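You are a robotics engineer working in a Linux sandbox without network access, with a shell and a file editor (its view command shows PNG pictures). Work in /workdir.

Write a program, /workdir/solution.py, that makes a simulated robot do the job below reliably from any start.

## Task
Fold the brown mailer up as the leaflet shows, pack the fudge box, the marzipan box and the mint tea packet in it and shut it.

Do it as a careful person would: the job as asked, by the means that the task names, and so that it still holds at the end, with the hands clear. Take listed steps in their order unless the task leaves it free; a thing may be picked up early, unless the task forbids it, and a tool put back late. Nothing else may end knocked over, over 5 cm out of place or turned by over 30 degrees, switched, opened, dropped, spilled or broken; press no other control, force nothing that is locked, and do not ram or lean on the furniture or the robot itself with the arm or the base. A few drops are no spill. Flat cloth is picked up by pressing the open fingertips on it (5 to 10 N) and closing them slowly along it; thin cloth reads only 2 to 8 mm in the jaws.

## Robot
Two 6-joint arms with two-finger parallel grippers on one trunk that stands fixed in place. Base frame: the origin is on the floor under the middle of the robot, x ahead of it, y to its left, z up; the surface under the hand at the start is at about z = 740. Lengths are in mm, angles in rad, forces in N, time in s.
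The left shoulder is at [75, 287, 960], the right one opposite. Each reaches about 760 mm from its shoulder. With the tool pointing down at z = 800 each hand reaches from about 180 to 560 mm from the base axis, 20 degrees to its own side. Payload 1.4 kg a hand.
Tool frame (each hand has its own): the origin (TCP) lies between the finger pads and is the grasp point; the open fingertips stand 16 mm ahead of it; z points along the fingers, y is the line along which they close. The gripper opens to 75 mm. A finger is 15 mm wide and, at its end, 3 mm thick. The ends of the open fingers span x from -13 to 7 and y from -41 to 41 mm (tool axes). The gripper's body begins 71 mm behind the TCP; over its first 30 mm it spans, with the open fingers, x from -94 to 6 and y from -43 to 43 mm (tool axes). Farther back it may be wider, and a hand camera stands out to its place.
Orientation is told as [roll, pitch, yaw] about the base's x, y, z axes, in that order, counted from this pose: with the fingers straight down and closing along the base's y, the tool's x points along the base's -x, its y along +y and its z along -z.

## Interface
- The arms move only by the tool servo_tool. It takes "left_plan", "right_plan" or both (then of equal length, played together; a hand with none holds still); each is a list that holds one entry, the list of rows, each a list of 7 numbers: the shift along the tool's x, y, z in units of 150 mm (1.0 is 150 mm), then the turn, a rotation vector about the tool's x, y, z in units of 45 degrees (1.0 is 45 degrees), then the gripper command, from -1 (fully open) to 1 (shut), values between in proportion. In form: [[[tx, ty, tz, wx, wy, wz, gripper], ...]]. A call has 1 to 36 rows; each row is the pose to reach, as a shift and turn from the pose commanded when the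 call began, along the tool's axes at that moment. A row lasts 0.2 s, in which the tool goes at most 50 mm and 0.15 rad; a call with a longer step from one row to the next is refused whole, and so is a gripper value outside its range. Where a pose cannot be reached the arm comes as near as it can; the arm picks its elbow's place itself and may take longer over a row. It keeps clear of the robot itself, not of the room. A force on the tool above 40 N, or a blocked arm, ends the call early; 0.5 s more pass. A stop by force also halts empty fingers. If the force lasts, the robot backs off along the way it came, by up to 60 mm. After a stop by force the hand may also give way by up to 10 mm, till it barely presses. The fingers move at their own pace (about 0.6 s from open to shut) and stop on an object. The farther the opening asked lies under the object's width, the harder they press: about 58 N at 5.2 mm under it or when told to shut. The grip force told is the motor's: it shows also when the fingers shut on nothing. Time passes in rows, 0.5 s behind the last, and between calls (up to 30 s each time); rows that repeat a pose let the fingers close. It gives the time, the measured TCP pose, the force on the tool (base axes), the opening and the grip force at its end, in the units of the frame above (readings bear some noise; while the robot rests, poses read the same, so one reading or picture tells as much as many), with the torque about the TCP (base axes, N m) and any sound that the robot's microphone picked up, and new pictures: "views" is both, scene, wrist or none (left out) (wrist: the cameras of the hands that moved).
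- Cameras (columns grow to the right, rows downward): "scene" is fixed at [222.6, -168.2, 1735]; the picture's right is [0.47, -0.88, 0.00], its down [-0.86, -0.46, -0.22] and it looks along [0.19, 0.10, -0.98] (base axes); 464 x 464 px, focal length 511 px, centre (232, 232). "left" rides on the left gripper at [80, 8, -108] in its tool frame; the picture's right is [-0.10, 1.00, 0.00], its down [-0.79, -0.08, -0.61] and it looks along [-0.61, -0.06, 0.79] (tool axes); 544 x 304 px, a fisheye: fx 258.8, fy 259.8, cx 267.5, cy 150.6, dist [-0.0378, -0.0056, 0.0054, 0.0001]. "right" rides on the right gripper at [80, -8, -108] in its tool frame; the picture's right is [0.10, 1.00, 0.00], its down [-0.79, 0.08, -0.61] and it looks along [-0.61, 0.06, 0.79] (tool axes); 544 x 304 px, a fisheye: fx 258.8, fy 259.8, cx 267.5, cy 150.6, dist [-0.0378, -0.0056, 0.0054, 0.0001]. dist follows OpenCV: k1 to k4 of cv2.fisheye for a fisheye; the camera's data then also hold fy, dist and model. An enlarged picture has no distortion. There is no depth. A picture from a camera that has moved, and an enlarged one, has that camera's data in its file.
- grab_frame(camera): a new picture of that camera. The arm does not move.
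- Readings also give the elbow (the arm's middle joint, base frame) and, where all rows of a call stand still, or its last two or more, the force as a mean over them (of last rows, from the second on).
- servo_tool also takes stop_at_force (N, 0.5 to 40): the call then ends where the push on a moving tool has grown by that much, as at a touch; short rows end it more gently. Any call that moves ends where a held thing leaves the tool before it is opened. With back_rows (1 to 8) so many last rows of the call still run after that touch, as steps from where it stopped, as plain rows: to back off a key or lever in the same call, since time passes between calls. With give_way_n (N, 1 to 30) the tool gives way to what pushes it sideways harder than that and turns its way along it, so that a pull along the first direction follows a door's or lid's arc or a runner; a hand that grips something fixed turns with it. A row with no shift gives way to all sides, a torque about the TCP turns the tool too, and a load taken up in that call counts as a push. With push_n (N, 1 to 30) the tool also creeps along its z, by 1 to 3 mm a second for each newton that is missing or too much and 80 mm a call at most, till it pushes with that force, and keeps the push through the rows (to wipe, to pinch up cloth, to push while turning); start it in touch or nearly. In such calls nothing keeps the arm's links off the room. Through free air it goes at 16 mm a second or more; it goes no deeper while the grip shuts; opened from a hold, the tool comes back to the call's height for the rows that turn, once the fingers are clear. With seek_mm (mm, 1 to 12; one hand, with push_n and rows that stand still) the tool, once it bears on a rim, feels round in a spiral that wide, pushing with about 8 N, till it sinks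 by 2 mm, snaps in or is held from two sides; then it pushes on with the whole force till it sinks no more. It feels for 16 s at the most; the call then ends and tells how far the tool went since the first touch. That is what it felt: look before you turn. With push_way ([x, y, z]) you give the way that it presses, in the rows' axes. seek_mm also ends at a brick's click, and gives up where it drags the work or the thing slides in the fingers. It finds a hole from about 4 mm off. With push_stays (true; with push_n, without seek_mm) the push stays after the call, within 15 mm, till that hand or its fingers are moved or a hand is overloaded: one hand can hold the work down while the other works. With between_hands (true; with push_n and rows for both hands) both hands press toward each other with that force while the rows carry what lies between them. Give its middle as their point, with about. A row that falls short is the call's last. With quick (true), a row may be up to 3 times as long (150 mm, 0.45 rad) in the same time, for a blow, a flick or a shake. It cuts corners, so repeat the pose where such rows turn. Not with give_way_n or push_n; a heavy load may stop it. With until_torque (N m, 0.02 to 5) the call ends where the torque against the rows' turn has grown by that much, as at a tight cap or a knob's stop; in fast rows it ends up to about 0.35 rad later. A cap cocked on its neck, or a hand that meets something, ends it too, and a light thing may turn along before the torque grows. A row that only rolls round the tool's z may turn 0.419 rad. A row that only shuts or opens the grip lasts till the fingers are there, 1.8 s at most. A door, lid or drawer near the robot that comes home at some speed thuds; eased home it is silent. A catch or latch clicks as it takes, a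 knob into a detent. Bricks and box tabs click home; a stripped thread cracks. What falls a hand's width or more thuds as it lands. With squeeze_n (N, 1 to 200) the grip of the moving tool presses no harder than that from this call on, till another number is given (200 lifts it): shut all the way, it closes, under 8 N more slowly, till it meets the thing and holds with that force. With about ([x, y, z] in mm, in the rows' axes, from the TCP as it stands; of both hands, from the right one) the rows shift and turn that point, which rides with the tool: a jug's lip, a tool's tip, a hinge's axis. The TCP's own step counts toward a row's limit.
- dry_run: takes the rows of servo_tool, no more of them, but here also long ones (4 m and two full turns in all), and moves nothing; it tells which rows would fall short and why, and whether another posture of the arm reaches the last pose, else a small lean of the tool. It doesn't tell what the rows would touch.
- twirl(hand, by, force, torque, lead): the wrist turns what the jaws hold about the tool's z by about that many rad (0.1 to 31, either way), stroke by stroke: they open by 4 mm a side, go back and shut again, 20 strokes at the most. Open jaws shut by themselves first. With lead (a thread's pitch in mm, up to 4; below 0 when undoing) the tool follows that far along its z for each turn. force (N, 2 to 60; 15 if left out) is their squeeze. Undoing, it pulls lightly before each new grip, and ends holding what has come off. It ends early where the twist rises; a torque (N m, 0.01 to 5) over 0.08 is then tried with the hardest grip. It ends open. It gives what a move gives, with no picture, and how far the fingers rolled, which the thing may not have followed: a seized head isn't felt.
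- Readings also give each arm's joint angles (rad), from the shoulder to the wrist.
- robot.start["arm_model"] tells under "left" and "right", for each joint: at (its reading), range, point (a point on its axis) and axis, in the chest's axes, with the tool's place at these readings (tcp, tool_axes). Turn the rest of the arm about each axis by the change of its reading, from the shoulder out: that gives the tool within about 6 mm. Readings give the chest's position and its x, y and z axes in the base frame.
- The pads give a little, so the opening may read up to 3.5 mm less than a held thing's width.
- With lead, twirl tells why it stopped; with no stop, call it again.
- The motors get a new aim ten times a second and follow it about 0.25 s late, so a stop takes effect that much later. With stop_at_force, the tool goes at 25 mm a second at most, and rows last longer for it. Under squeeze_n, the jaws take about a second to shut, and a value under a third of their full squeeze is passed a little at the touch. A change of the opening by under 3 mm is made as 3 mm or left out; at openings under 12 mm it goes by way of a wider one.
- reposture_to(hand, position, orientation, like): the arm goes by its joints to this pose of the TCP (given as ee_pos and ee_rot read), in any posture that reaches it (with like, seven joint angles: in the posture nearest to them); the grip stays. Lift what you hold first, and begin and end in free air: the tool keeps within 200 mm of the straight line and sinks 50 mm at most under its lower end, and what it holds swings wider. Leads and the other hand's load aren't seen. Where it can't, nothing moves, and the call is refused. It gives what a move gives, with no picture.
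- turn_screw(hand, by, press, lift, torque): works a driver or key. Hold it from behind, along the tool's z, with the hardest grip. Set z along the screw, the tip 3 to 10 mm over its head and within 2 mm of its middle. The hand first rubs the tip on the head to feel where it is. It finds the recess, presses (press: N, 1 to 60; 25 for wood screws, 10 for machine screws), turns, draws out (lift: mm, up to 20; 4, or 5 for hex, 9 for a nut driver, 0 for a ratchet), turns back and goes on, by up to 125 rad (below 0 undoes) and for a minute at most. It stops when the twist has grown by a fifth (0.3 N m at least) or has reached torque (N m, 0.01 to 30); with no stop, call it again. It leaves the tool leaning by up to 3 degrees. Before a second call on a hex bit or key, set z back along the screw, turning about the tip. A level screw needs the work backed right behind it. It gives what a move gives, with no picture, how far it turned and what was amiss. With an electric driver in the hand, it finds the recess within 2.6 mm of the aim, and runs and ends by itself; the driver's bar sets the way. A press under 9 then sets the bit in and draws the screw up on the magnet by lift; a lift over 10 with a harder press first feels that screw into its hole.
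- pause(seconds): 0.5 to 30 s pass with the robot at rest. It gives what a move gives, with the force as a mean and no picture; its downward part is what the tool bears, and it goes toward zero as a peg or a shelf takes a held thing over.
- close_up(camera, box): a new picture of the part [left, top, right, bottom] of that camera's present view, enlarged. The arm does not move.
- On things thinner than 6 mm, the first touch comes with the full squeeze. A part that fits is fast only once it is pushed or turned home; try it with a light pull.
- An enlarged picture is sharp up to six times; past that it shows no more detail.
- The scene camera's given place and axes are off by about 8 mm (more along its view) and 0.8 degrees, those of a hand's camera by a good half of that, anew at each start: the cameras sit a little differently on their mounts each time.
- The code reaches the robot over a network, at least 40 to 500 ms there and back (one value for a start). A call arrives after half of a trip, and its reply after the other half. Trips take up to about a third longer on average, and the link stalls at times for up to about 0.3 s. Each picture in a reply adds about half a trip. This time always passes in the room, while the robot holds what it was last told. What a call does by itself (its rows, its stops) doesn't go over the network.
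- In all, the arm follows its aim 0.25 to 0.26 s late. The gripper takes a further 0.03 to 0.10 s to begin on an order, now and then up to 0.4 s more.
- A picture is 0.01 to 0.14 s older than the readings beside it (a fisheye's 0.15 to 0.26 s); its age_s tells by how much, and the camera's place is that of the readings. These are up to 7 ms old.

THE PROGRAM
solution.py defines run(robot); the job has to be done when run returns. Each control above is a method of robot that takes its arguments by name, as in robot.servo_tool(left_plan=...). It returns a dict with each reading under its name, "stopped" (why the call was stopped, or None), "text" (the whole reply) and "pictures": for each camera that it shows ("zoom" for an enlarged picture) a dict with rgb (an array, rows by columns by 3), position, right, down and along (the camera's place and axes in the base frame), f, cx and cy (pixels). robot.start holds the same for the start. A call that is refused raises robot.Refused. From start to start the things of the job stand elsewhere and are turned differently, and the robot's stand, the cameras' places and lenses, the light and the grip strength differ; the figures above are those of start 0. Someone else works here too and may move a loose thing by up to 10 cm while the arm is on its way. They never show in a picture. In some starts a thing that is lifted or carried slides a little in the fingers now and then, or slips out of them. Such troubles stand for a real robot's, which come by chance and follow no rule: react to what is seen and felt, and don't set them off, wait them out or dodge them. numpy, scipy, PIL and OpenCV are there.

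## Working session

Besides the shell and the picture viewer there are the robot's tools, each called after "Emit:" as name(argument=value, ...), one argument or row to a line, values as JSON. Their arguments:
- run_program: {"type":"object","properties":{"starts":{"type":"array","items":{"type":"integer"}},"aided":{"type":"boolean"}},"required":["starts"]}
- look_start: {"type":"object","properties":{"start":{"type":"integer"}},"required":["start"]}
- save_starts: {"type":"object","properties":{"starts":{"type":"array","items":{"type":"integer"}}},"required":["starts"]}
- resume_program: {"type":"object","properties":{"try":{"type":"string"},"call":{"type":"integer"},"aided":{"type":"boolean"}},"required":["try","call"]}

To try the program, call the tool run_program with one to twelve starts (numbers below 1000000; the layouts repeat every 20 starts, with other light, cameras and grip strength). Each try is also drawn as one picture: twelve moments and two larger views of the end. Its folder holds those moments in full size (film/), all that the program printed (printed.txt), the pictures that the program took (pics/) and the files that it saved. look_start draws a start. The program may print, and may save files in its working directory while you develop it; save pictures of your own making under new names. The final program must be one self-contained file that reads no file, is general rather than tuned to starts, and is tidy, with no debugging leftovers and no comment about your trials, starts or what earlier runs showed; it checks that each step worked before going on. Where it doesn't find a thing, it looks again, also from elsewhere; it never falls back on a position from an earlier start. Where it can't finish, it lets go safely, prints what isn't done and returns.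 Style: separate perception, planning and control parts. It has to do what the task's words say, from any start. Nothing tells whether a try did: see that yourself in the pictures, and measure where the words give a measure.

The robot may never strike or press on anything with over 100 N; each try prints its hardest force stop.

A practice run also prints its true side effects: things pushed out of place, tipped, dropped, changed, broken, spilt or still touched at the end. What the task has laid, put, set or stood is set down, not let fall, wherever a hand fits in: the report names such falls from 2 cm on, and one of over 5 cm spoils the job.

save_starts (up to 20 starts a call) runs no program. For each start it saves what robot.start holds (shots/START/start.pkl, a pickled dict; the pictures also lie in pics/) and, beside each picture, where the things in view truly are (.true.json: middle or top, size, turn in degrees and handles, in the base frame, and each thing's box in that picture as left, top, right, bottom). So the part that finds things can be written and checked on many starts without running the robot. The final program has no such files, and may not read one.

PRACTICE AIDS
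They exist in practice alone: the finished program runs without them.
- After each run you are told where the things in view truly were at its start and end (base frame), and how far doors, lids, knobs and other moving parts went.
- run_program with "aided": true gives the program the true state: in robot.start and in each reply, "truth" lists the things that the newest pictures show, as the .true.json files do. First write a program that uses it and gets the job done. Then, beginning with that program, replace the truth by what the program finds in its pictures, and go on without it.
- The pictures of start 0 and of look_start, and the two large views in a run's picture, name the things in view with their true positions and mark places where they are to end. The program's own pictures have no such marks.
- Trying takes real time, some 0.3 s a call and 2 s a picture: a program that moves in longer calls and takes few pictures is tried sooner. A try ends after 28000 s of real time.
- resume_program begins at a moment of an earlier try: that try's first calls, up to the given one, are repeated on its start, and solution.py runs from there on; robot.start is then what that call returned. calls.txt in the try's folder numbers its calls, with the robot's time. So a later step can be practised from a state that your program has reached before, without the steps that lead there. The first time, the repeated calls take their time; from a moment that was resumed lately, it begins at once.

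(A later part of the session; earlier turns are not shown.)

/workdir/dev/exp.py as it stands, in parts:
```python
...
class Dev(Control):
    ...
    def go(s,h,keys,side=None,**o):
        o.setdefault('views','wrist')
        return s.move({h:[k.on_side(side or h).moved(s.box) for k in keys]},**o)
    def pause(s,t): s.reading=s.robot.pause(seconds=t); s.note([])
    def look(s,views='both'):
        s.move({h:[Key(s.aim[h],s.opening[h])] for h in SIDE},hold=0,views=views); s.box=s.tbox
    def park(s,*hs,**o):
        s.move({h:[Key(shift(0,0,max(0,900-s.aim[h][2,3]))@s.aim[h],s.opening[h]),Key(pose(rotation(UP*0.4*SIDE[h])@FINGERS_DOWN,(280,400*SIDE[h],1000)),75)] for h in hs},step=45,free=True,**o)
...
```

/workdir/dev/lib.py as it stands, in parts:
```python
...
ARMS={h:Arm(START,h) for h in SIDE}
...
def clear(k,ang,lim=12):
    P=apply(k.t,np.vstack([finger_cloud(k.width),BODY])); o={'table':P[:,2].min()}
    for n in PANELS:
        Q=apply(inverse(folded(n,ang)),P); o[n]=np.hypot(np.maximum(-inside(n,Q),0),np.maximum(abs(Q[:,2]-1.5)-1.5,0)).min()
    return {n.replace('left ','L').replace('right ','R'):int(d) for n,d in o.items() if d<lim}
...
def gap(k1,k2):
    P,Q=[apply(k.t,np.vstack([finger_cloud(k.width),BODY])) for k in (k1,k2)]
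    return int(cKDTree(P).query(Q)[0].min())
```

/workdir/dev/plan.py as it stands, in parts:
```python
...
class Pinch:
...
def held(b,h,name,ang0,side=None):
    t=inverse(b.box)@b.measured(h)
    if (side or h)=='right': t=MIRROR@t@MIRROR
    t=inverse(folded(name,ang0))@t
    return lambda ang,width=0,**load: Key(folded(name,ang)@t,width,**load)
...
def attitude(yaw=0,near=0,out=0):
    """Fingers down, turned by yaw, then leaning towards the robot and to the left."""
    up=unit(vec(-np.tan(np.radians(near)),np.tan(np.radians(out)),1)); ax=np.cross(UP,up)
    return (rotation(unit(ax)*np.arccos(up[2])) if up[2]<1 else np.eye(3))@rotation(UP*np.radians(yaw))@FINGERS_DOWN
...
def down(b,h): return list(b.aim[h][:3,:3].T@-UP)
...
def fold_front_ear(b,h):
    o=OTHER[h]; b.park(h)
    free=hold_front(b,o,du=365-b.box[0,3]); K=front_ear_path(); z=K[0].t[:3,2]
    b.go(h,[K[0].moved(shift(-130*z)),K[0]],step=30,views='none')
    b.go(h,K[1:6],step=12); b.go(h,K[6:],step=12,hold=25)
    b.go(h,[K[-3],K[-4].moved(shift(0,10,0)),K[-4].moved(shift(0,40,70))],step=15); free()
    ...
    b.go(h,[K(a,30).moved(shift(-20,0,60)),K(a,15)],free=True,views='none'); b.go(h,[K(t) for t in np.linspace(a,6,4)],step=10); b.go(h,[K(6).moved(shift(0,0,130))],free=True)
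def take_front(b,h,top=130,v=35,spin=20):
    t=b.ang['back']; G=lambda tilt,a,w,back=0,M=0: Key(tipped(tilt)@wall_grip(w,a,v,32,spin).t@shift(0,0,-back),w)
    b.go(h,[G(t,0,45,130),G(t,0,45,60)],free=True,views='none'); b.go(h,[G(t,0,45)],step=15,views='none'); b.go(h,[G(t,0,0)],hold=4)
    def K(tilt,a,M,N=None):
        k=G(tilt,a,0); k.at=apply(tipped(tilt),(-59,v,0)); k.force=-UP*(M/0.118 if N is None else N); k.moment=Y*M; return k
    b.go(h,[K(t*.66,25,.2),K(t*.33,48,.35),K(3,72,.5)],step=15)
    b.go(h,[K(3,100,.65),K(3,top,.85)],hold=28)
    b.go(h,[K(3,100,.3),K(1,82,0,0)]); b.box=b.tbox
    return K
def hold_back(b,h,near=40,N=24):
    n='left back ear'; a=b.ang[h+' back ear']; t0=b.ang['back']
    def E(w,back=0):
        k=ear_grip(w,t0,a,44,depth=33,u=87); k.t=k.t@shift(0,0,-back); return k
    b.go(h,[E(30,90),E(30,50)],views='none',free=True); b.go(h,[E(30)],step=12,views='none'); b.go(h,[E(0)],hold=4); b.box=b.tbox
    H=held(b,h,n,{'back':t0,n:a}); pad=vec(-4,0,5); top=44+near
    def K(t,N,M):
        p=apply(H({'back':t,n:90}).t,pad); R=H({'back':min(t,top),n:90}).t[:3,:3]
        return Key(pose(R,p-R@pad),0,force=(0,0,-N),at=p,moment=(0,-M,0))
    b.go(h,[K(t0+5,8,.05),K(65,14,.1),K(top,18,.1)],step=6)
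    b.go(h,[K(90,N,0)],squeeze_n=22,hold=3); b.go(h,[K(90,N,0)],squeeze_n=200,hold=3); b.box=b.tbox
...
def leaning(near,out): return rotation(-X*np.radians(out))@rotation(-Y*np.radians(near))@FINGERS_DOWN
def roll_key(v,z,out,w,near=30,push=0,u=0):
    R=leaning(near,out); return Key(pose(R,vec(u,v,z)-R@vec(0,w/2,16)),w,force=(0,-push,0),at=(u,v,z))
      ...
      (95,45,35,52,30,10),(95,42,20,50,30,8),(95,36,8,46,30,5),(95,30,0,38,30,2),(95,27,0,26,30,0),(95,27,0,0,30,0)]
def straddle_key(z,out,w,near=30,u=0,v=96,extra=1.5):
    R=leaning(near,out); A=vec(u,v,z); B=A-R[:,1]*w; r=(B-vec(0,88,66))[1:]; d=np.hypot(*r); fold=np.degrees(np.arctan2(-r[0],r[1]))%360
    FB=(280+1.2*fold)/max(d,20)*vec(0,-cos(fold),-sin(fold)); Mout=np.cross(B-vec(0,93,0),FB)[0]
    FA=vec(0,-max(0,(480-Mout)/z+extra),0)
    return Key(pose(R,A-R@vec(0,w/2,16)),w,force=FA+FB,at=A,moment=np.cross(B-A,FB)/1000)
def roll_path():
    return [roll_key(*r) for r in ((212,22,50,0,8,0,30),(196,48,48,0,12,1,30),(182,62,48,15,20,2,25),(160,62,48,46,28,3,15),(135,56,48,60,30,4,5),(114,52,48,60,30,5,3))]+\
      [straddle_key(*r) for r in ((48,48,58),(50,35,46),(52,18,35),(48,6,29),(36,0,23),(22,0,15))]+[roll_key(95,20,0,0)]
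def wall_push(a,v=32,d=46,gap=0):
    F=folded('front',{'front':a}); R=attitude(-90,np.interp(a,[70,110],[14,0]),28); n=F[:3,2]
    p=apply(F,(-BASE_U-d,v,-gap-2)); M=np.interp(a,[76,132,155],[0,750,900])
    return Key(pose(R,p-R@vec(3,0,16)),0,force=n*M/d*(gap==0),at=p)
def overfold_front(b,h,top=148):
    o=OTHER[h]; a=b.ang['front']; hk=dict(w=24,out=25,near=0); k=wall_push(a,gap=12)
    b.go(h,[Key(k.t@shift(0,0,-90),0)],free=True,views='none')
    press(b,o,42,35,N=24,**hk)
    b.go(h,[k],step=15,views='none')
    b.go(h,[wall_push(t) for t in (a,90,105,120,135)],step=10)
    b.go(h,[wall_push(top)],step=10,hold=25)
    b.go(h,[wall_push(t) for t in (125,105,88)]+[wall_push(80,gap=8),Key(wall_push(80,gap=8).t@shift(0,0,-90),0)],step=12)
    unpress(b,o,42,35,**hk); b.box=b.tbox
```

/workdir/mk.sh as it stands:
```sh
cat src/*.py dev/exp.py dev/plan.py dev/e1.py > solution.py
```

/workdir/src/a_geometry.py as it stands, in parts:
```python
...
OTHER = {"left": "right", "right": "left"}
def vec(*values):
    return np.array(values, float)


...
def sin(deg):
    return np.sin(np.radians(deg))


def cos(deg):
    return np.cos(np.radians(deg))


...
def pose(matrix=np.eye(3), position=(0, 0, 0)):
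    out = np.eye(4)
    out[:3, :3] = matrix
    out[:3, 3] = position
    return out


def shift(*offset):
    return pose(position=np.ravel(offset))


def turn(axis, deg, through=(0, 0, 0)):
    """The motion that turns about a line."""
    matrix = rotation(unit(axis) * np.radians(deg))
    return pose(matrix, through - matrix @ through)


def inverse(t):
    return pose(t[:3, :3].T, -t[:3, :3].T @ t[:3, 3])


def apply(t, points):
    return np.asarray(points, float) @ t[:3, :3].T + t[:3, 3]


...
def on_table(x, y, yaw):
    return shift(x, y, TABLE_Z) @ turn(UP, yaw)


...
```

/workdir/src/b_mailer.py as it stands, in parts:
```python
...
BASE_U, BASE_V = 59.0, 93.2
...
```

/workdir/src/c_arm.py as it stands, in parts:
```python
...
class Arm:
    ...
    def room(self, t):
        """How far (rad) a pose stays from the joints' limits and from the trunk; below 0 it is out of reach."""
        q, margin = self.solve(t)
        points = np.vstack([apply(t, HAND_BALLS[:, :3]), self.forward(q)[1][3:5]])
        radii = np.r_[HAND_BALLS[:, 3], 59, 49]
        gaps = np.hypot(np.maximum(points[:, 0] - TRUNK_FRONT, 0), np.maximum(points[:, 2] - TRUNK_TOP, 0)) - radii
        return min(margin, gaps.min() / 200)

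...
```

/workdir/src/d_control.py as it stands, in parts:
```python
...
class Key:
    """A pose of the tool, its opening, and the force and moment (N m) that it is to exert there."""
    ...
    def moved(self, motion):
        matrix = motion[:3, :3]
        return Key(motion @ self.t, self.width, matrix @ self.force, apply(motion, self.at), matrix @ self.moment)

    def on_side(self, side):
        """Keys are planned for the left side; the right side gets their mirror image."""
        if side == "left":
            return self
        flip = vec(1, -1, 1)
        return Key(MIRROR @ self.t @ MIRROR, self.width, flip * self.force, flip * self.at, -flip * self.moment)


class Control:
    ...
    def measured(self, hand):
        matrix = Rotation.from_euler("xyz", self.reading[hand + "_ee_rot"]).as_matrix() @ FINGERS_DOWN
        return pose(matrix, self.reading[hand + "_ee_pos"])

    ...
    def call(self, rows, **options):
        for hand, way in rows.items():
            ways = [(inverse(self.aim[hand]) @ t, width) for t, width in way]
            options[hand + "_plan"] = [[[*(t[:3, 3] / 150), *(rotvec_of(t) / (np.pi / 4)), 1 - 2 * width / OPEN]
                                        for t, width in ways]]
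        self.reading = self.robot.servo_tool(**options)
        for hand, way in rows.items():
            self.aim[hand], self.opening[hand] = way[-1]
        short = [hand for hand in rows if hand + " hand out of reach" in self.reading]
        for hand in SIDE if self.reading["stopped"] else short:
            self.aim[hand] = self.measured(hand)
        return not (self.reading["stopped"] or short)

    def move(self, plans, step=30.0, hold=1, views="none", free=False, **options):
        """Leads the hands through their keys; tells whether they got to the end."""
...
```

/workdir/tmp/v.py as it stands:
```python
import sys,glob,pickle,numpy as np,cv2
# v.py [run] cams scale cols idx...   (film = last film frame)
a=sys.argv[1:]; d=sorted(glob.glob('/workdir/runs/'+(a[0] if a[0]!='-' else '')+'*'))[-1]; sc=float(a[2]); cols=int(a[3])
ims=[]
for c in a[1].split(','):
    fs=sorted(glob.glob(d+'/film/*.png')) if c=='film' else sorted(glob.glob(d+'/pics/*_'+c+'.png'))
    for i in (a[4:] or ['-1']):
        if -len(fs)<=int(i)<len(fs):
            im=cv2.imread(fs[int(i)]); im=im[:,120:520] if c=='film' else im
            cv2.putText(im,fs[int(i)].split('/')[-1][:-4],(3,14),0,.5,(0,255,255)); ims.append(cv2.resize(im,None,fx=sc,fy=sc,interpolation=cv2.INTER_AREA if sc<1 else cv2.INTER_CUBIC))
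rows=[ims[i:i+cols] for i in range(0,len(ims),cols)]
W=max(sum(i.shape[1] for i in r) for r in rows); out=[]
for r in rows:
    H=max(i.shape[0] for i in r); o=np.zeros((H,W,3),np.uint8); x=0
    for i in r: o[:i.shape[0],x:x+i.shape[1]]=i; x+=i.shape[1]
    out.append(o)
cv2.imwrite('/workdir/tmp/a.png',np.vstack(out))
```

```bash
cd /workdir; python3 - <<'E'
s=open('dev/plan.py').read()
old=s[s.index("    b.go(h,[K(3,100,.65),K(3,top,.85)],hold=28)"):s.index("def hold_back")]
new='''    near=shift(300-b.box[0,3],0,0); far=shift(365-b.box[0,3],0,0)
    b.go(h,[K(2,100,.6),K(2,118,.7).moved(near),K(0,130,.75).moved(near),K(0,top,.85).moved(near)],hold=28)
    b.go(h,[K(1,120,.5).moved(near),K(2,105,.3).moved(far),K(1,86,0,0).moved(far)]); b.box=b.tbox
    k=Key(inverse(b.box)@b.measured(h),36); b.go(h,[k,k,Key(k.t@shift(0,0,-70),36)],free=True); b.box=b.tbox
'''
s=s.replace(old,new).replace("def take_front(b,h,top=130","def take_front(b,h,top=143")
open('dev/plan.py','w').write(s)
s=open('src/d_control.py').read()
s=s.replace('if hand + " hand out of reach" in self.reading]','if any(name.startswith(hand + " hand out of") for name in self.reading)]')
open('src/d_control.py','w').write(s)
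E
cat >> dev/plan.py <<'E'
def first_roll(b,h):
    o=OTHER[h]; n='left back ear'
    H=held(b,o,n,{'back':92.3,n:89}); K=lambda f=0,t=0,m=0: Key(turn(X,-t,(0,BASE_V,0))@H({'back':86,n:89}).t,0,force=(0,-f,-20),at=(59,85,0),moment=(m,-.6,0))
    b.go(h,[roll_key(260,120,50,0,8,0,30),roll_key(245,22,50,0,8,0,30)],free=True,views='none')
    b.go(o,[K(0,9)])
    R=roll_path()
    b.go(h,R[:1],step=12)
    b.go(o,[K(4,0,.9)])
    b.go(h,R[1:6],step=12)
    for k in R[6:]: b.go(h,[k],step=12)
    b.pause(2)
E
cat > dev/e1.py <<'E'
def main(b):
    b.look(); b.box=on_table(343,34,-8); take_front(b,'left'); b.look()
    fold_front_ear(b,'left'); fold_front_ear(b,'right')
    b.park('right'); b.look(); hold_back(b,'left')
    b.look(); first_roll(b,'right'); b.look()
E
sh mk.sh
```

```text
(no output)
```

Emit:
resume_program(
  try="055_start5",
  call=80,
  aided=true,
)

```text
start 5: the program ran to its end; ended at 347 s after 53 calls; force stops 0; side effects: gift box left back ear is still touched; gift box right side is still touched; gift box right inner is still touched; gift box lid is still touched; picture: runs/068_start5/film.png
truly, at the start (base frame, mm): brown mailer middle [386.0, 24.0, 741.0], turned -97.0 degrees; fudge box middle [598.0, 234.0, 749.0], turned -13.0 degrees; brown mailer inside top [390.0, 23.0, 743.0], turned -97.0 degrees; marzipan box middle [415.0, -254.0, 749.0], turned -15.0 degrees; mint tea packet middle [544.0, -218.0, 749.0], turned 103.0 degrees; waste strainer middle [361.0, 481.0, 765.0], turned -90.0 degrees; waste bowl middle [361.0, 571.0, 780.0], turned -90.0 degrees; brown mailer right inner wall middle [362.0, -169.0, 741.0], turned to 0.0 degrees (shut 90.0, open 0.0); brown mailer right front ear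 middle [283.0, -80.0, 741.0], turned to -0.0 degrees (shut 90.0, open 0.0); brown mailer right wall top middle [366.0, -135.0, 741.0], turned to 0.0 degrees (shut 90.0, open 0.0); brown mailer right outer wall middle [370.0, -100.0, 741.0], turned to -0.0 degrees (shut 90.0, open 0.0); thumb screw middle [451.0, 481.0, 779.0], turned -90.0 degrees; brown mailer right back ear middle [460.0, -103.0, 741.0], turned to 0.0 degrees (shut 90.0, open 0.0); waste gasket middle [451.0, 571.0, 765.0], turned -90.0 degrees; brown mailer front wall middle [297.0, 35.0, 741.0], turned to 0.0 degrees (shut 90.0, open 0.0); long slat middle [461.0, -353.0, 770.0], turned -180.0 degrees
truly, at the end (base frame, mm): brown mailer middle [366.0, 40.0, 741.0], turned -101.0 degrees; fudge box middle [598.0, 234.0, 749.0], turned -13.0 degrees; brown mailer inside top [370.0, 39.0, 743.0], turned -101.0 degrees; marzipan box middle [415.0, -254.0, 749.0], turned -15.0 degrees; mint tea packet middle [544.0, -218.0, 749.0], turned 103.0 degrees; brown mailer right wall top middle [349.0, -49.0, 805.0], turned to 79.7 degrees (shut 90.0, open 0.0); brown mailer left back ear middle [416.0, 120.0, 772.0], turned to 94.2 degrees (shut 90.0, open 0.0); brown mailer right inner wall middle [351.0, -39.0, 775.0], turned to 88.5 degrees (shut 90.0, open 0.0); brown mailer right outer wall middle [348.0, -52.0, 773.0], turned to 89.6 degrees (shut 90.0, open 0.0); brown mailer right front ear middle [314.0, -42.0, 774.0], turned to 89.5 degrees (shut 90.0, open 0.0); brown mailer left front ear middle [348.0, 137.0, 774.0], turned to 85.2 degrees (shut 90.0, open 0.0); brown mailer left outer wall middle [390.0, 163.0, 742.0], turned to 0.7 degrees (shut 90.0, open 0.0); brown mailer left wall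 top middle [397.0, 197.0, 742.0], turned to 0.1 degrees (shut 90.0, open 0.0); brown mailer back wall middle [425.0, 28.0, 773.0], turned to 88.2 degrees (shut 90.0, open 0.0); brown mailer left lid wing middle [452.0, 130.0, 862.0], turned to -0.7 degrees (shut 90.0, open 0.0); brown mailer right lid wing middle [411.0, -76.0, 862.0], turned to 0.3 degrees (shut 90.0, open 0.0)
truly, parts that move: brown mailer right inner wall turns from 90 (shut) to 0 (open) degrees: 0 at the start, 0 to 88.5 on the way, 88.5 at the end; brown mailer right front ear turns from 90 (shut) to 0 (open) degrees: -0 at the start, -12.6 to 144.9 on the way, 89.5 at the end; brown mailer right wall top turns from 90 (shut) to 0 (open) degrees: 0 at the start, 0 to 89.5 on the way, 79.7 at the end; brown mailer right outer wall turns from 90 (shut) to 0 (open) degrees: -0 at the start, -0 to 90.5 on the way, 89.6 at the end; brown mailer right back ear turns from 90 (shut) to 0 (open) degrees: 0 at the start, 0 to 93.6 on the way, 89.5 at the end; brown mailer front wall turns from 90 (shut) to 0 (open) degrees: 0 at the start, 0 to 142.4 on the way, 82.2 at the end; brown mailer left outer wall turns from 90 (shut) to 0 (open) degrees: -0 at the start, -0 to 7.8 on the way, 0.7 at the end; brown mailer left back ear turns from 90 (shut) to 0 (open) degrees: 86.2 at the start, 85.9 to 94.3 on the way, 94.2 at the end
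```

```bash
cd /workdir; ./lg "" 150
```

```text
resume 0.5 055_
81 L[161 42 136] r1 F[-1 -1 -4] w0/37 R[-1 -437 243] r1 F[0 -1 0] w75/0 M[362 32 783]-8 t44
82 L[-87 59 141] r1 F[-1 -1 3] w45/0 M[362 32 783]-8 t44
83 L[-48 38 101] r1 F[-2 3 2] w45/0 M[362 32 783]-8 t44
84 L[-47 37 102] r1 F[-3 2 2] w2/52 M[360 31 781]-8 t42 front=2
85 L[-69 37 34] r3 F[-2 2 3] w2/52 M[342 35 744]-8 t2 front=73
86 L[-77 32 22] r3 F[-1 1 10] w2/52 Lfe=-12 M[305 35 741]-5 t0 Rfe=-12 back=25 front=142 lid=-1
87 L[-77 32 22] r4 F[1 1 9] w2/52 M[305 35 741]-5 t0
88 L[-50 40 32] r4 F[4 -2 1] w2/52 Lfe=-1 M[351 35 742]-8 t0 Rfe=-1 back=34 front=90
89 L[-54 62 93] r1 F[0 -1 -3] w36/0 M[360 31 742]-8 t0 front=83
90 L[-65 65 93] r1 F[0 -1 -4] w36/0 R[-18 -437 243] r1 F[0 0 -0] w75/0 M[360 31 742]-8 t0
91 L[-127 354 243] r1 F[-5 -2 -2] w75/0 M[360 31 742]-8 t0
92 R[-69 -52 80] r0 F[-1 -5 0] w36/0 M[360 31 742]-8 t0
93 R[-63 -26 32] r1 F[-2 -5 2] w36/0 M[360 31 742]-8 t0
94 R[-62 -25 31] r0 F[-1 -5 2] w2/52 M[363 31 742]-8 t0 front=81
95 R[-70 -35 27] r9 F[-2 -2 25] w2/52 M[363 27 742]-9 t0
96 L[-88 130 26] r1 F[1 0 2] w0/40 M[363 28 742]-9 t0
97 L[-22 90 31] r2 F[-6 2 1] w0/40 Lfe=97 M[363 28 742]-9 t0
98 L[-38 59 28] r1 F[1 2 -2] w0/40 Lfe=147 M[363 28 742]-9 t0
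99 L[-18 122 102] r1 F[-1 0 -3] w0/40 Lfe=85 M[363 28 742]-9 t0
100 R[-76 -83 146] r1 F[-1 2 -4] w36/0 M[363 28 741]-8 t0
101 R[-12 -432 243] r2 F[-4 0 -2] w75/0 M[363 28 741]-8 t0
102 L[-75 49 76] r1 F[0 0 2] w36/0 M[363 28 741]-8 t0
103 L[-67 25 28] r1 F[-3 3 2] w36/0 M[363 28 741]-8 t0
104 L[-65 23 28] r1 F[0 1 1] w2/52 M[361 27 742]-9 t0
105 L[-68 28 24] r7 F[-3 2 23] w2/53 M[361 27 742]-9 t0 front=85
106 R[-89 -129 29] r1 F[0 -2 3] w0/41 M[361 27 742]-9 t0
107 R[-19 -88 35] r2 F[-2 -1 3] w0/40 M[361 27 742]-9 t0 Rfe=104
108 R[-33 -58 34] r1 F[-1 -2 3] w0/40 M[361 27 742]-9 t0 Rfe=145
109 R[-14 -124 106] r0 F[0 1 -4] w0/40 M[361 27 742]-9 t0 Rfe=84
110 L[-78 85 139] r1 F[0 -1 -3] w36/0 M[361 26 741]-9 t0 front=82
111 R[-13 -432 243] r1 F[-4 1 -3] w75/0 M[361 26 741]-9 t0
112 L[-79 85 139] r1 F[0 -1 -3] w36/0 R[-13 -432 244] r1 F[-5 1 -3] w75/0 M[361 26 741]-9 t0
113 L[72 93 93] r1 F[-9 2 0] w30/0 M[361 26 741]-9 t0
114 L[60 91 43] r1 F[3 0 0] w30/0 M[361 26 741]-9 t0
115 L[60 91 43] r1 F[5 -1 2] w2/52 M[361 26 742]-9 t0
116 L[27 89 26] r9 F[0 -1 16] w2/52 Lbe=90 M[360 27 742]-9 t0 back=84
117 L[18 90 19] r12 F[2 -1 20] w2/23 M[360 27 741]-9 t0 back=92
118 L[18 90 19] r12 F[-1 1 16] w2/52 M[360 27 741]-9 t0
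119 L[19 89 19] r12 F[-1 0 17] w2/52 R[-12 -432 244] r1 F[-3 0 -1] w75/0 M[360 27 741]-9 t0
120 R[26 -246 21] r1 F[1 -2 3] w0/40 M[360 27 741]-9 t0
121 L[23 95 22] r11 F[-4 0 21] w2/52 Lout=8 M[360 28 754]-9 t8 back=87
122 R[28 -210 23] r1 F[0 -1 -1] w0/40 M[360 28 754]-9 t8
123 L[23 88 22] r10 F[-4 4 22] w2/52 Lout=1 M[360 27 742]-9 t0 Rin=5 Rout=11 Rtop=6
124 R[-1 -88 78] r2 F[-3 -5 4] w60/0 Lbe=91 M[358 29 742]-11 t0 Rbe=90 Rfe=90 Rin=13 Rout=90 Rtop=24
125 R[-3 -77 66] r3 F[0 -2 3] w57/0 M[358 29 741]-11 t0 Rtop=47
126 R[-4 -80 57] r5 F[2 0 0] w46/2 M[358 29 741]-11 t0 Rin=18 Rtop=65
127 R[-9 -83 50] r6 F[1 -1 4] w36/2 M[358 29 741]-11 t0 Rin=41 Rtop=75
128 R[-9 -80 44] r1 F[-1 -5 6] w29/1 M[358 29 741]-11 t0 Rin=51 Rtop=84
129 R[-8 -79 35] r10 F[-5 -14 9] w24/6 M[358 29 741]-11 t0 Rin=64 Rtop=90
130 R[0 -68 34] r20 F[-10 -16 25] w18/20 Lbe=94 M[366 40 741]-11 t0 Rbe=94 Rin=76 Rtop=87
131 R[2 -80 30] r3 F[-9 -2 27] w15/52 M[366 40 741]-11 t0 Rbe=90 Rfe=90 Rin=87 Rtop=80
132 M[366 40 741]-11 t0
133 L[29 97 22] r12 F[3 7 15] w2/52 R[2 -80 30] r3 F[-9 -3 27] w15/49 M[366 40 741]-11 t0
```

```bash
cd /workdir; python3 tmp/v.py - right,left 1.2 2 -1; cat > dev/e1.py <<'E'
def main(b):
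    b.look(); h,o='right','left'
    b.go(h,[roll_key(95,30,0,22)],hold=3)
    b.go(h,[roll_key(95,16,0,24)],hold=2)
    b.go(h,[roll_key(95,17,0,14),roll_key(95,17,0,0)],hold=5)
    b.go(h,[roll_key(95,22,0,0)],hold=3)
    b.go(h,[roll_key(95,12,0,0)],hold=3)
    b.look()
E
sh mk.sh
```

```text
(no output)
```

View /workdir/tmp/a.png

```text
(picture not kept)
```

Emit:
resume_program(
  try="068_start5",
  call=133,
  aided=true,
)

```text
start 5: the program ran to its end; ended at 356 s after 7 calls; force stops 0; side effects: gift box left back ear is still touched; gift box right side is still touched; gift box right inner is still touched; gift box lid is still touched; picture: runs/069_start5/film.png
truly, at the start (base frame, mm): brown mailer middle [386.0, 24.0, 741.0], turned -97.0 degrees; fudge box middle [598.0, 234.0, 749.0], turned -13.0 degrees; brown mailer inside top [390.0, 23.0, 743.0], turned -97.0 degrees; marzipan box middle [415.0, -254.0, 749.0], turned -15.0 degrees; mint tea packet middle [544.0, -218.0, 749.0], turned 103.0 degrees; waste strainer middle [361.0, 481.0, 765.0], turned -90.0 degrees; waste bowl middle [361.0, 571.0, 780.0], turned -90.0 degrees; brown mailer right inner wall middle [362.0, -169.0, 741.0], turned to 0.0 degrees (shut 90.0, open 0.0); brown mailer right front ear middle [283.0, -80.0, 741.0], turned to -0.0 degrees (shut 90.0, open 0.0); brown mailer right wall top middle [366.0, -135.0, 741.0], turned to 0.0 degrees (shut 90.0, open 0.0); brown mailer right outer wall middle [370.0, -100.0, 741.0], turned to -0.0 degrees (shut 90.0, open 0.0); thumb screw middle [451.0, 481.0, 779.0], turned -90.0 degrees; brown mailer right back ear middle [460.0, -103.0, 741.0], turned to 0.0 degrees (shut 90.0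, open 0.0); waste gasket middle [451.0, 571.0, 765.0], turned -90.0 degrees; brown mailer front wall middle [297.0, 35.0, 741.0], turned to 0.0 degrees (shut 90.0, open 0.0); long slat middle [461.0, -353.0, 770.0], turned -180.0 degrees
truly, at the end (base frame, mm): brown mailer middle [365.0, 38.0, 741.0], turned -101.0 degrees; fudge box middle [598.0, 234.0, 749.0], turned -13.0 degrees; marzipan box middle [415.0, -254.0, 749.0], turned -15.0 degrees; mint tea packet middle [544.0, -218.0, 749.0], turned 103.0 degrees; brown mailer right outer wall middle [347.0, -54.0, 773.0], turned to 90.2 degrees (shut 90.0, open 0.0); brown mailer right inner wall middle [348.0, -47.0, 776.0], turned to 112.8 degrees (shut 90.0, open 0.0); brown mailer left back ear middle [415.0, 117.0, 772.0], turned to 94.0 degrees (shut 90.0, open 0.0); brown mailer right front ear middle [312.0, -43.0, 774.0], turned to 89.8 degrees (shut 90.0, open 0.0); brown mailer right wall top middle [347.0, -50.0, 806.0], turned to 67.2 degrees (shut 90.0, open 0.0); brown mailer right back ear middle [380.0, -57.0, 772.0], turned to 89.7 degrees (shut 90.0, open 0.0); brown mailer left front ear middle [347.0, 135.0, 774.0], turned to 85.2 degrees (shut 90.0, open 0.0); brown mailer left outer wall middle [389.0, 160.0, 742.0], turned to 0.7 degrees (shut 90.0, open 0.0); brown mailer left wall top middle [396.0, 194.0, 742.0], turned to 0.1 degrees (shut 90.0, open 0.0); brown mailer back wall middle [424.0, 26.0, 773.0], turned to 88.2 degrees (shut 90.0, open 0.0); brown mailer left lid wing middle [451.0, 128.0, 862.0], turned to -0.7 degrees (shut 90.0, open 0.0); brown mailer front wall middle [304.0, 50.0, 773.0], turned to 83.9 degrees (shut 90.0, open 0.0)
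truly, parts that move: brown mailer right inner wall turns from 90 (shut) to 0 (open) degrees: 0 at the start, 0 to 112.8 on the way, 112.8 at the end; brown mailer right front ear turns from 90 (shut) to 0 (open) degrees: -0 at the start, -12.6 to 144.9 on the way, 89.8 at the end; brown mailer right wall top turns from 90 (shut) to 0 (open) degrees: 0 at the start, 0 to 89.5 on the way, 67.2 at the end; brown mailer right outer wall turns from 90 (shut) to 0 (open) degrees: -0 at the start, -0 to 90.5 on the way, 90.2 at the end; brown mailer right back ear turns from 90 (shut) to 0 (open) degrees: 0 at the start, 0 to 93.6 on the way, 89.7 at the end; brown mailer front wall turns from 90 (shut) to 0 (open) degrees: 0 at the start, 0 to 142.4 on the way, 83.9 at the end; brown mailer left back ear turns from 90 (shut) to 0 (open) degrees: 86.1 at the start, 85.9 to 94.3 on the way, 94 at the end; brown mailer lid turns from 90 (shut) to 0 (open) degrees: 0.5 at the start, -1.5 to 0.5 on the way, -1.5 at the end
```

```bash
cd /workdir; ./lg "" 250
```

```text
resume 0.5 068_
134 L[29 97 23] r12 F[4 7 14] w2/52 R[2 -80 30] r3 F[-9 -3 27] w14/48 M[366 40 741]-11 t0
135 R[0 -87 29] r1 F[-1 -6 0] w22/2 M[366 38 741]-11 t0 Rin=83 front=84
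136 R[0 -87 18] r1 F[0 -1 4] w23/2 M[366 38 741]-11 t0 Rtop=82
137 R[2 -95 18] r1 F[0 4 2] w9/49 M[366 38 741]-11 t0 Rin=112 Rtop=68
138 R[1 -95 19] r0 F[4 7 -8] w9/49 M[365 38 742]-11 t0
139 R[1 -97 17] r1 F[-5 -2 15] w9/48 M[365 38 741]-11 t0
140 L[22 82 23] r12 F[1 5 15] w2/52 R[1 -97 17] r1 F[-5 -2 15] w9/49 M[365 38 741]-11 t0
```

```bash
cd /workdir; cat > dev/e1.py <<'E'
def main(b):
    b.look(); h,o='right','left'
    b.go(h,[roll_key(95,17,0,0)],hold=2)
    # holder lets go and presses on the roll
    k=Key(inverse(b.box)@b.measured(o),0); b.go(o,[k],side='left'); k.width=30; b.go(o,[k,k,Key(k.t@shift(0,0,-90),30)],side='left',free=True)
    R=attitude(-90,0,45); P=lambda z,N=0: Key(pose(R,vec(-44,-88,z)-R@vec(6,0,16)),0,force=(0,0,-N))
    b.go(o,[P(110).moved(shift(0,70,30)),P(90)],side='left',free=True)
    for z,N in ((72,0),(67,8),(66,16),(65,24),(64,30)): b.go(o,[P(z,N)],side='left',step=5,hold=3,views='both')
    b.go(o,[P(100),P(110).moved(shift(0,70,30))],side='left')
    b.go(h,[roll_key(100,17,0,40)],hold=4)
    b.look()
E
cat > tmp/t.py <<'E'
exec(open('/workdir/dev/lib.py').read())
R=attitude(-90,0,45); P=lambda z,N=0: Key(pose(R,vec(-44,-88,z)-R@vec(6,0,16)),0,force=(0,0,-N))
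print(gap(P(66),roll_key(95,17,0,10).on_side('right')), ARMS['left'].room(P(66).moved(on_table(365,38,-11)).t), clear(P(66),{'back':85,'front':84,'left front ear':85,'right outer':90},20))
E
python3 tmp/t.py; sh mk.sh
```

```text
0 0.46906352824248587 {'Rfront ear': 17, 'Router': 3, 'Rtop': 0, 'Rinner': 0}
```

```bash
cd /workdir; cat > dev/e1.py <<'E'
def main(b):
    b.look(); h,o='right','left'
    b.go(h,[roll_key(95,17,0,0)],hold=2)
    b.go(h,[roll_key(95,17,0,0)],hold=4,squeeze_n=12)
    K=lambda near,z,u: roll_key(90,z,0,0,near,0,u)
    b.go(h,[K(40,18,15),K(50,18,25)],step=6,views='both')
    for N in (12,22,30): b.move({h:[Key(b.aim[h],0)]},hold=8,push_n=N,push_way=down(b,h),views='wrist')
    b.move({h:[Key(b.measured(h),40)]},hold=4,squeeze_n=200)
    b.look()
E
cat > tmp/t.py <<'E'
exec(open('/workdir/dev/lib.py').read())
for z in (18,8):
    k=roll_key(90,z,0,10,50,0,25); print(ARMS['right'].room(k.on_side('right').moved(on_table(365,38,-11)).t),clear(k,{'back':85,'front':84,'left front ear':85,'left outer':90,'left top':90,'left inner':90},20), apply(k.t,[(6,0,-71),(6,0,-57),(100,0,-108)]))
E
python3 tmp/t.py; sh mk.sh
```

```text
0.17035108133263605 {'table': 13, 'base': 10, 'Lfront ear': 0, 'Louter': 0, 'Ltop': 0, 'Linner': 2} [[ -45.5    85.     69.33]
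 [ -34.78   85.     60.33]
 [-134.27   85.     21.1 ]]
0.17035108133263605 {'table': 3, 'base': 0, 'Lfront ear': 0, 'Louter': 0, 'Ltop': 0, 'Linner': 0} [[ -45.5    85.     59.33]
 [ -34.78   85.     50.33]
 [-134.27   85.     11.1 ]]
```

Emit:
resume_program(
  try="069_start5",
  call=140,
  aided=true,
)

```text
start 5: the program ran to its end; ended at 367 s after 6 calls; force stops 1, the hardest at 42 N; side effects: gift box left back ear is still touched; gift box right side is still touched; gift box right inner is still touched; gift box lid is still touched; gift box right roll is still touched; picture: runs/070_start5/film.png
truly, at the start (base frame, mm): brown mailer middle [386.0, 24.0, 741.0], turned -97.0 degrees; fudge box middle [598.0, 234.0, 749.0], turned -13.0 degrees; brown mailer inside top [390.0, 23.0, 743.0], turned -97.0 degrees; marzipan box middle [415.0, -254.0, 749.0], turned -15.0 degrees; mint tea packet middle [544.0, -218.0, 749.0], turned 103.0 degrees; waste strainer middle [361.0, 481.0, 765.0], turned -90.0 degrees; waste bowl middle [361.0, 571.0, 780.0], turned -90.0 degrees; brown mailer right inner wall middle [362.0, -169.0, 741.0], turned to 0.0 degrees (shut 90.0, open 0.0); brown mailer right front ear middle [283.0, -80.0, 741.0], turned to -0.0 degrees (shut 90.0, open 0.0); brown mailer right wall top middle [366.0, -135.0, 741.0], turned to 0.0 degrees (shut 90.0, open 0.0); brown mailer right outer wall middle [370.0, -100.0, 741.0], turned to -0.0 degrees (shut 90.0, open 0.0); thumb screw middle [451.0, 481.0, 779.0], turned -90.0 degrees; brown mailer right back ear middle [460.0, -103.0, 741.0], turned to 0.0 degrees (shut 90.0, open 0.0); waste gasket middle [451.0, 571.0, 765.0], turned -90.0 degrees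; brown mailer front wall middle [297.0, 35.0, 741.0], turned to 0.0 degrees (shut 90.0, open 0.0); long slat middle [461.0, -353.0, 770.0], turned -180.0 degrees
truly, at the end (base frame, mm): brown mailer middle [368.0, 35.0, 741.0], turned -99.0 degrees; fudge box middle [598.0, 234.0, 749.0], turned -13.0 degrees; brown mailer inside top [372.0, 34.0, 743.0], turned -99.0 degrees; marzipan box middle [415.0, -254.0, 749.0], turned -15.0 degrees; mint tea packet middle [544.0, -218.0, 749.0], turned 103.0 degrees; brown mailer right outer wall middle [353.0, -57.0, 773.0], turned to 90.4 degrees (shut 90.0, open 0.0); brown mailer right inner wall middle [354.0, -50.0, 774.0], turned to 98.7 degrees (shut 90.0, open 0.0); brown mailer left back ear middle [415.0, 117.0, 772.0], turned to 92.5 degrees (shut 90.0, open 0.0); brown mailer right front ear middle [318.0, -48.0, 774.0], turned to 90.0 degrees (shut 90.0, open 0.0); brown mailer right wall top middle [353.0, -53.0, 805.0], turned to 81.7 degrees (shut 90.0, open 0.0); brown mailer right back ear middle [386.0, -59.0, 772.0], turned to 90.0 degrees (shut 90.0, open 0.0); brown mailer left front ear middle [348.0, 132.0, 774.0], turned to 85.2 degrees (shut 90.0, open 0.0); brown mailer left outer wall middle [388.0, 158.0, 742.0], turned to 0.6 degrees (shut 90.0, open 0.0); brown mailer left wall top middle [394.0, 193.0, 742.0], turned to 0.1 degrees (shut 90.0, open 0.0); brown mailer left lid wing middle [450.0, 128.0, 862.0], turned to -0.7 degrees (shut 90.0, open 0.0); brown mailer back wall middle [427.0, 25.0, 773.0], turned to 88.4 degrees (shut 90.0, open 0.0)
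truly, parts that move: brown mailer right inner wall turns from 90 (shut) to 0 (open) degrees: 0 at the start, 0 to 113.1 on the way, 98.7 at the end; brown mailer right front ear turns from 90 (shut) to 0 (open) degrees: -0 at the start, -0 to 90 on the way, 90 at the end; brown mailer right wall top turns from 90 (shut) to 0 (open) degrees: 0 at the start, 0 to 82.5 on the way, 81.7 at the end; brown mailer right outer wall turns from 90 (shut) to 0 (open) degrees: -0 at the start, -0 to 90.4 on the way, 90.4 at the end; brown mailer right back ear turns from 90 (shut) to 0 (open) degrees: 0 at the start, 0 to 90 on the way, 90 at the end; brown mailer front wall turns from 90 (shut) to 0 (open) degrees: 0 at the start, 0 to 84.1 on the way, 83.9 at the end; brown mailer left back ear turns from 90 (shut) to 0 (open) degrees: 94.2 at the start, 92 to 94.2 on the way, 92.5 at the end; brown mailer left front ear turns from 90 (shut) to 0 (open) degrees: 85.2 at the start, 85.2 to 85.2 on the way, 85.2 at the end
```

```bash
cd /workdir; ./lg "" 250;  python3 tmp/v.py - right,left 1.0 3 -3 -2 -1
```

```text
resume 0.5 069_
141 L[22 82 23] r12 F[2 5 15] w2/52 R[1 -96 17] r1 F[-5 -2 15] w9/48 M[365 38 741]-11 t0
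142 R[2 -94 18] r1 F[1 5 3] w9/48 M[365 38 741]-11 t0
143 R[2 -94 18] r1 F[1 5 1] w9/14 M[365 38 741]-11 t0
144 R[15 -95 13] r4 F[-9 -2 15] w9/10 Lbe=92 M[367 35 741]-10 t0 Rin=103 Rtop=77
145 R[15 -96 13] r4 F[-11 -6 17] w9/10 M[367 35 741]-9 t0 Rin=101 Rtop=79
146 R[16 -96 13] r0 F[-3 0 11] w10/10 row 9 (right hand): limit at 42 N (th M[368 35 741]-9 t0 Rin=99 Rtop=82 {'heard': 'click, click'} ^^^^^^^^^^^^^^^ File "solution.py", line 406, in call if 'passed its limit' in (s.reading['stopped'] or ''): raise
```

```bash
cd /workdir
python3 - <<'E'
s=open('dev/plan.py').read()
i=s.index("def straddle_key"); j=s.index("def wall_push")
s=s[:i]+'''def straddle_key(z,out,w,near=30,u=0,v=96,extra=1.5):
    R=leaning(near,out); A=vec(u,v,z); B=A-R[:,1]*w; r=(B-vec(0,88,66))[1:]; d=np.hypot(*r); fold=np.degrees(np.arctan2(-r[0],r[1]))%360
    FB=(280+1.2*fold)/max(d,20)*vec(0,-cos(fold),-sin(fold)); Mout=np.cross(B-vec(0,93,0),FB)[0]
    at=A if out>3 else vec(u,v,62); FA=vec(0,-max(0,(480-Mout)/at[2]+extra),0)
    return Key(pose(R,A-R@vec(0,w/2,16)),w,force=FA+FB,at=at,moment=np.cross(B-at,FB)/1000)
def roll_path():
    return [roll_key(*r) for r in ((212,22,50,0,8,0,30),(196,48,48,0,12,1,30),(182,62,48,15,20,2,25),(160,62,48,46,28,3,15),(135,56,48,60,32,4,10),(114,52,48,60,34,5,8))]+\\
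      [straddle_key(*r) for r in ((48,48,58,36,8),(50,35,46,38,10),(52,18,35,41,12),(48,6,29,44,14),(36,0,25,47,18),(22,0,23,47,22))]
def clamp_key(z,N=0,w=0,f=0):
    k=roll_key(90,z,0,0,47,0,22); k.width=w; k.force=vec(0,-f,-N); k.at=vec(-45,90,67); return k
def roll(b,h,K):
    o=OTHER[h]
    b.go(h,[roll_key(260,120,50,0,8,0,30),roll_key(245,22,50,0,8,0,30)],free=True,views='none')
    b.go(o,[K(0,9)])
    R=roll_path()
    b.go(h,R[:1],step=12)
    b.go(o,[K(4,0,.9)])
    b.go(h,R[1:6],step=12)
    b.go(h,R[6:10],step=10); b.go(h,R[10:],step=10)
    b.go(h,[clamp_key(22,w=16,f=5),clamp_key(22,f=3)],hold=5)
    b.go(h,[clamp_key(22)],hold=3,squeeze_n=12)
    for z,N in ((16,8),(13,16),(12,22),(11,27),(9,30)):
        b.go(h,[clamp_key(z,N)],step=4,hold=2)
        if 'heard' in b.reading: break
    b.go(h,[clamp_key(17)],squeeze_n=200,hold=3); b.box=b.tbox
def let_go(b,h,w=30,back=90):
    t=b.measured(h); b.move({h:[Key(t,0),Key(t,w),Key(t,w),Key(t@shift(0,0,-back),w)]},free=True)
def second_roll(b,h):
    o=OTHER[h]; H=held(b,o,'base',{})
    roll(b,h,lambda f=0,t=0,m=0: Key(turn(X,-t,(0,BASE_V,0))@H({}).t,0,force=(0,-f,-18),at=(10,85,0),moment=(m,0,0)))
'''+s[s.index("def first_roll"):]
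i=s.index("    b.go(h,[roll_key(260,120",s.index("def first_roll"))
s=s[:i]+"    roll(b,h,K)\n"
open('dev/plan.py','w').write(s)
E
cat > dev/e1.py <<'E'
def main(b):
    b.look(); first_roll(b,'right'); let_go(b,'left'); b.look()
    second_roll(b,'left'); let_go(b,'left'); let_go(b,'right'); b.park('left','right'); b.look()
E
sh mk.sh
```

```text
(no output)
```

Emit:
resume_program(
  try="068_start5",
  call=119,
  aided=true,
)

```text
start 5: the program ran to its end; ended at 385 s after 34 calls; force stops 0; side effects: gift box right back ear is still touched; picture: runs/071_start5/film.png
truly, at the start (base frame, mm): brown mailer middle [386.0, 24.0, 741.0], turned -97.0 degrees; fudge box middle [598.0, 234.0, 749.0], turned -13.0 degrees; brown mailer inside top [390.0, 23.0, 743.0], turned -97.0 degrees; marzipan box middle [415.0, -254.0, 749.0], turned -15.0 degrees; mint tea packet middle [544.0, -218.0, 749.0], turned 103.0 degrees; waste strainer middle [361.0, 481.0, 765.0], turned -90.0 degrees; waste bowl middle [361.0, 571.0, 780.0], turned -90.0 degrees; brown mailer right inner wall middle [362.0, -169.0, 741.0], turned to 0.0 degrees (shut 90.0, open 0.0); brown mailer right front ear middle [283.0, -80.0, 741.0], turned to -0.0 degrees (shut 90.0, open 0.0); brown mailer right wall top middle [366.0, -135.0, 741.0], turned to 0.0 degrees (shut 90.0, open 0.0); brown mailer right outer wall middle [370.0, -100.0, 741.0], turned to -0.0 degrees (shut 90.0, open 0.0); thumb screw middle [451.0, 481.0, 779.0], turned -90.0 degrees; brown mailer right back ear middle [460.0, -103.0, 741.0], turned to 0.0 degrees (shut 90.0, open 0.0); waste gasket middle [451.0, 571.0, 765.0], turned -90.0 degrees; brown mailer front wall middle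 [297.0, 35.0, 741.0], turned to 0.0 degrees (shut 90.0, open 0.0); long slat middle [461.0, -353.0, 770.0], turned -180.0 degrees
truly, at the end (base frame, mm): brown mailer middle [308.0, 30.0, 742.0], turned -95.0 degrees; fudge box middle [598.0, 234.0, 749.0], turned -13.0 degrees; marzipan box middle [415.0, -254.0, 749.0], turned -15.0 degrees; mint tea packet middle [544.0, -218.0, 749.0], turned 103.0 degrees; brown mailer left front ear middle [278.0, 129.0, 775.0], turned to 78.1 degrees (shut 90.0, open 0.0); brown mailer left outer wall middle [318.0, 155.0, 742.0], turned to 0.1 degrees (shut 90.0, open 0.0); brown mailer right outer wall middle [297.0, -94.0, 742.0], turned to 0.4 degrees (shut 90.0, open 0.0); brown mailer left back ear middle [377.0, 117.0, 781.0], turned to 84.9 degrees (shut 90.0, open 0.0); brown mailer left wall top middle [321.0, 190.0, 742.0], turned to 0.1 degrees (shut 90.0, open 0.0); brown mailer right front ear middle [262.0, -59.0, 775.0], turned to 83.5 degrees (shut 90.0, open 0.0); brown mailer right wall top middle [294.0, -129.0, 742.0], turned to -0.0 degrees (shut 90.0, open 0.0); brown mailer back wall middle [388.0, 24.0, 764.0], turned to 45.7 degrees (shut 90.0, open 0.0); brown mailer left inner wall middle [324.0, 224.0, 742.0], turned to 0.0 degrees (shut 90.0, open 0.0); brown mailer right lid wing middle [442.0, -87.0, 828.0], turned to 0.3 degrees (shut 90.0, open 0.0); brown mailer right inner wall middle [291.0, -163.0, 742.0], turned to 0.0 degrees (shut 90.0, open 0.0); brown mailer front wall middle [244.0, 36.0, 772.0], turned to 81.6 degrees (shut 90.0, open 0.0)
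truly, parts that move: brown mailer right inner wall turns from 90 (shut) to 0 (open) degrees: 0 at the start, 0 to 0 on the way, 0 at the end; brown mailer right front ear turns from 90 (shut) to 0 (open) degrees: -0 at the start, -12.6 to 144.9 on the way, 83.5 at the end; brown mailer right wall top turns from 90 (shut) to 0 (open) degrees: 0 at the start, 0 to 0 on the way, -0 at the end; brown mailer right outer wall turns from 90 (shut) to 0 (open) degrees: -0 at the start, -0 to 0.5 on the way, 0.4 at the end; brown mailer right back ear turns from 90 (shut) to 0 (open) degrees: 0 at the start, 0 to 93.7 on the way, 93.7 at the end; brown mailer front wall turns from 90 (shut) to 0 (open) degrees: 0 at the start, 0 to 142.4 on the way, 81.6 at the end; brown mailer left back ear turns from 90 (shut) to 0 (open) degrees: 86.1 at the start, 80.4 to 92.7 on the way, 84.9 at the end; brown mailer lid turns from 90 (shut) to 0 (open) degrees: 0.5 at the start, -1.5 to 0.5 on the way, -0.7 at the end
```

```bash
cd /workdir; ./lg "" 170;  python3 tmp/v.py - scene 1.5 3 -1
```

```text
resume 0.7 068_
120 L[19 89 19] r12 F[1 1 16] w2/52 R[-12 -432 244] r1 F[-2 0 -1] w75/0 M[360 27 741]-9 t0
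121 R[28 -246 21] r1 F[0 -2 3] w0/40 M[360 27 741]-9 t0
122 L[-7 108 4] r4 F[5 0 3] w2/52 Lbe=80 M[348 41 741]2 t0 back=47
123 R[27 -211 22] r1 F[3 -1 -4] w0/40 M[346 41 742]2 t0
124 L[-11 95 5] r3 F[-3 3 6] w2/52 Lbe=91 M[323 40 741]-10 t0
125 R[3 -84 82] r1 F[0 -3 3] w60/0 M[322 40 741]-11 t0
126 R[-7 -79 36] r1 F[1 0 2] w29/0 M[321 41 741]-11 t0
127 R[13 -88 17] r1 F[-1 0 3] w22/0 M[321 41 741]-11 t0
128 R[17 -86 17] r3 F[0 5 0] w2/52 M[323 41 742]-10 t0
129 R[17 -87 17] r2 F[1 5 0] w3/14 M[323 41 742]-10 t0
130 R[18 -87 15] r2 F[-6 -1 12] w3/13 M[323 40 742]-10 t0
131 R[19 -88 12] r5 F[-8 0 16] w3/14 M[323 40 742]-10 t0
132 R[19 -89 9] r7 F[-5 2 17] w3/13 M[323 40 742]-10 t0
133 R[19 -89 7] r8 F[-4 1 17] w3/14 M[323 40 742]-10 t0
134 R[18 -91 4] r9 F[-3 4 18] w3/13 M[323 40 742]-10 t0
135 R[19 -86 14] r1 F[-1 2 1] w2/52 Lbe=93 M[322 41 744]-11 t2
136 L[-10 85 86] r1 F[2 0 -4] w30/0 Lbe=86 M[322 36 744]-11 t1
137 L[-11 86 86] r1 F[1 0 -4] w30/0 R[62 -96 14] r1 F[1 1 0] w2/52 M[322 37 744]-11 t2
138 L[27 246 21] r1 F[0 0 2] w0/35 M[323 37 744]-11 t2
139 R[56 -110 6] r6 F[-3 2 11] w2/52 M[321 24 742]-14 t0 Rbe=84
140 L[26 213 17] r1 F[4 4 -4] w0/35 M[321 24 742]-14 t0
141 R[57 -99 7] r5 F[2 -3 7] w2/52 M[312 25 741]-6 t0 Rbe=94
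142 L[0 85 79] r1 F[-1 2 4] w60/0 M[311 25 742]-6 t0
143 L[-17 79 29] r1 F[-2 1 2] w29/0 M[311 25 742]-6 t0
144 L[10 87 13] r1 F[-3 1 4] w22/0 Lfe=77 M[311 25 742]-6 t0
145 L[16 83 17] r3 F[1 -3 0] w2/52 Lfe=80 M[313 27 742]-7 t0
146 L[16 84 16] r3 F[1 -3 -0] w2/13 M[313 27 742]-7 t0
147 L[18 86 13] r3 F[-7 -1 13] w2/14 Lfe=80 M[314 28 742]-8 t0
148 L[19 87 11] r6 F[-9 1 18] w2/14 M[315 28 742]-8 t0
149 L[18 88 5] r8 F[2 -2 8] w2/9 M[316 28 742]-9 t0
150 L[17 89 2] r9 F[-6 -2 25] w2/10 M[316 28 741]-9 t0
151 L[15 90 -2] r9 F[-12 1 35] w2/10 M[316 28 741]-9 t0
152 L[8 86 7] r5 F[3 1 4] w1/52 Lbe=85 Lfe=78 M[308 31 742]-5 t0
153 L[7 96 38] r0 F[0 0 -5] w30/0 M[308 30 742]-5 t0 {'left hand out of rea': "row 6 (row 6: the arm would meet the robot's body; short by 17.0 mm and 0.017 rad)"} ^^^^^^
```

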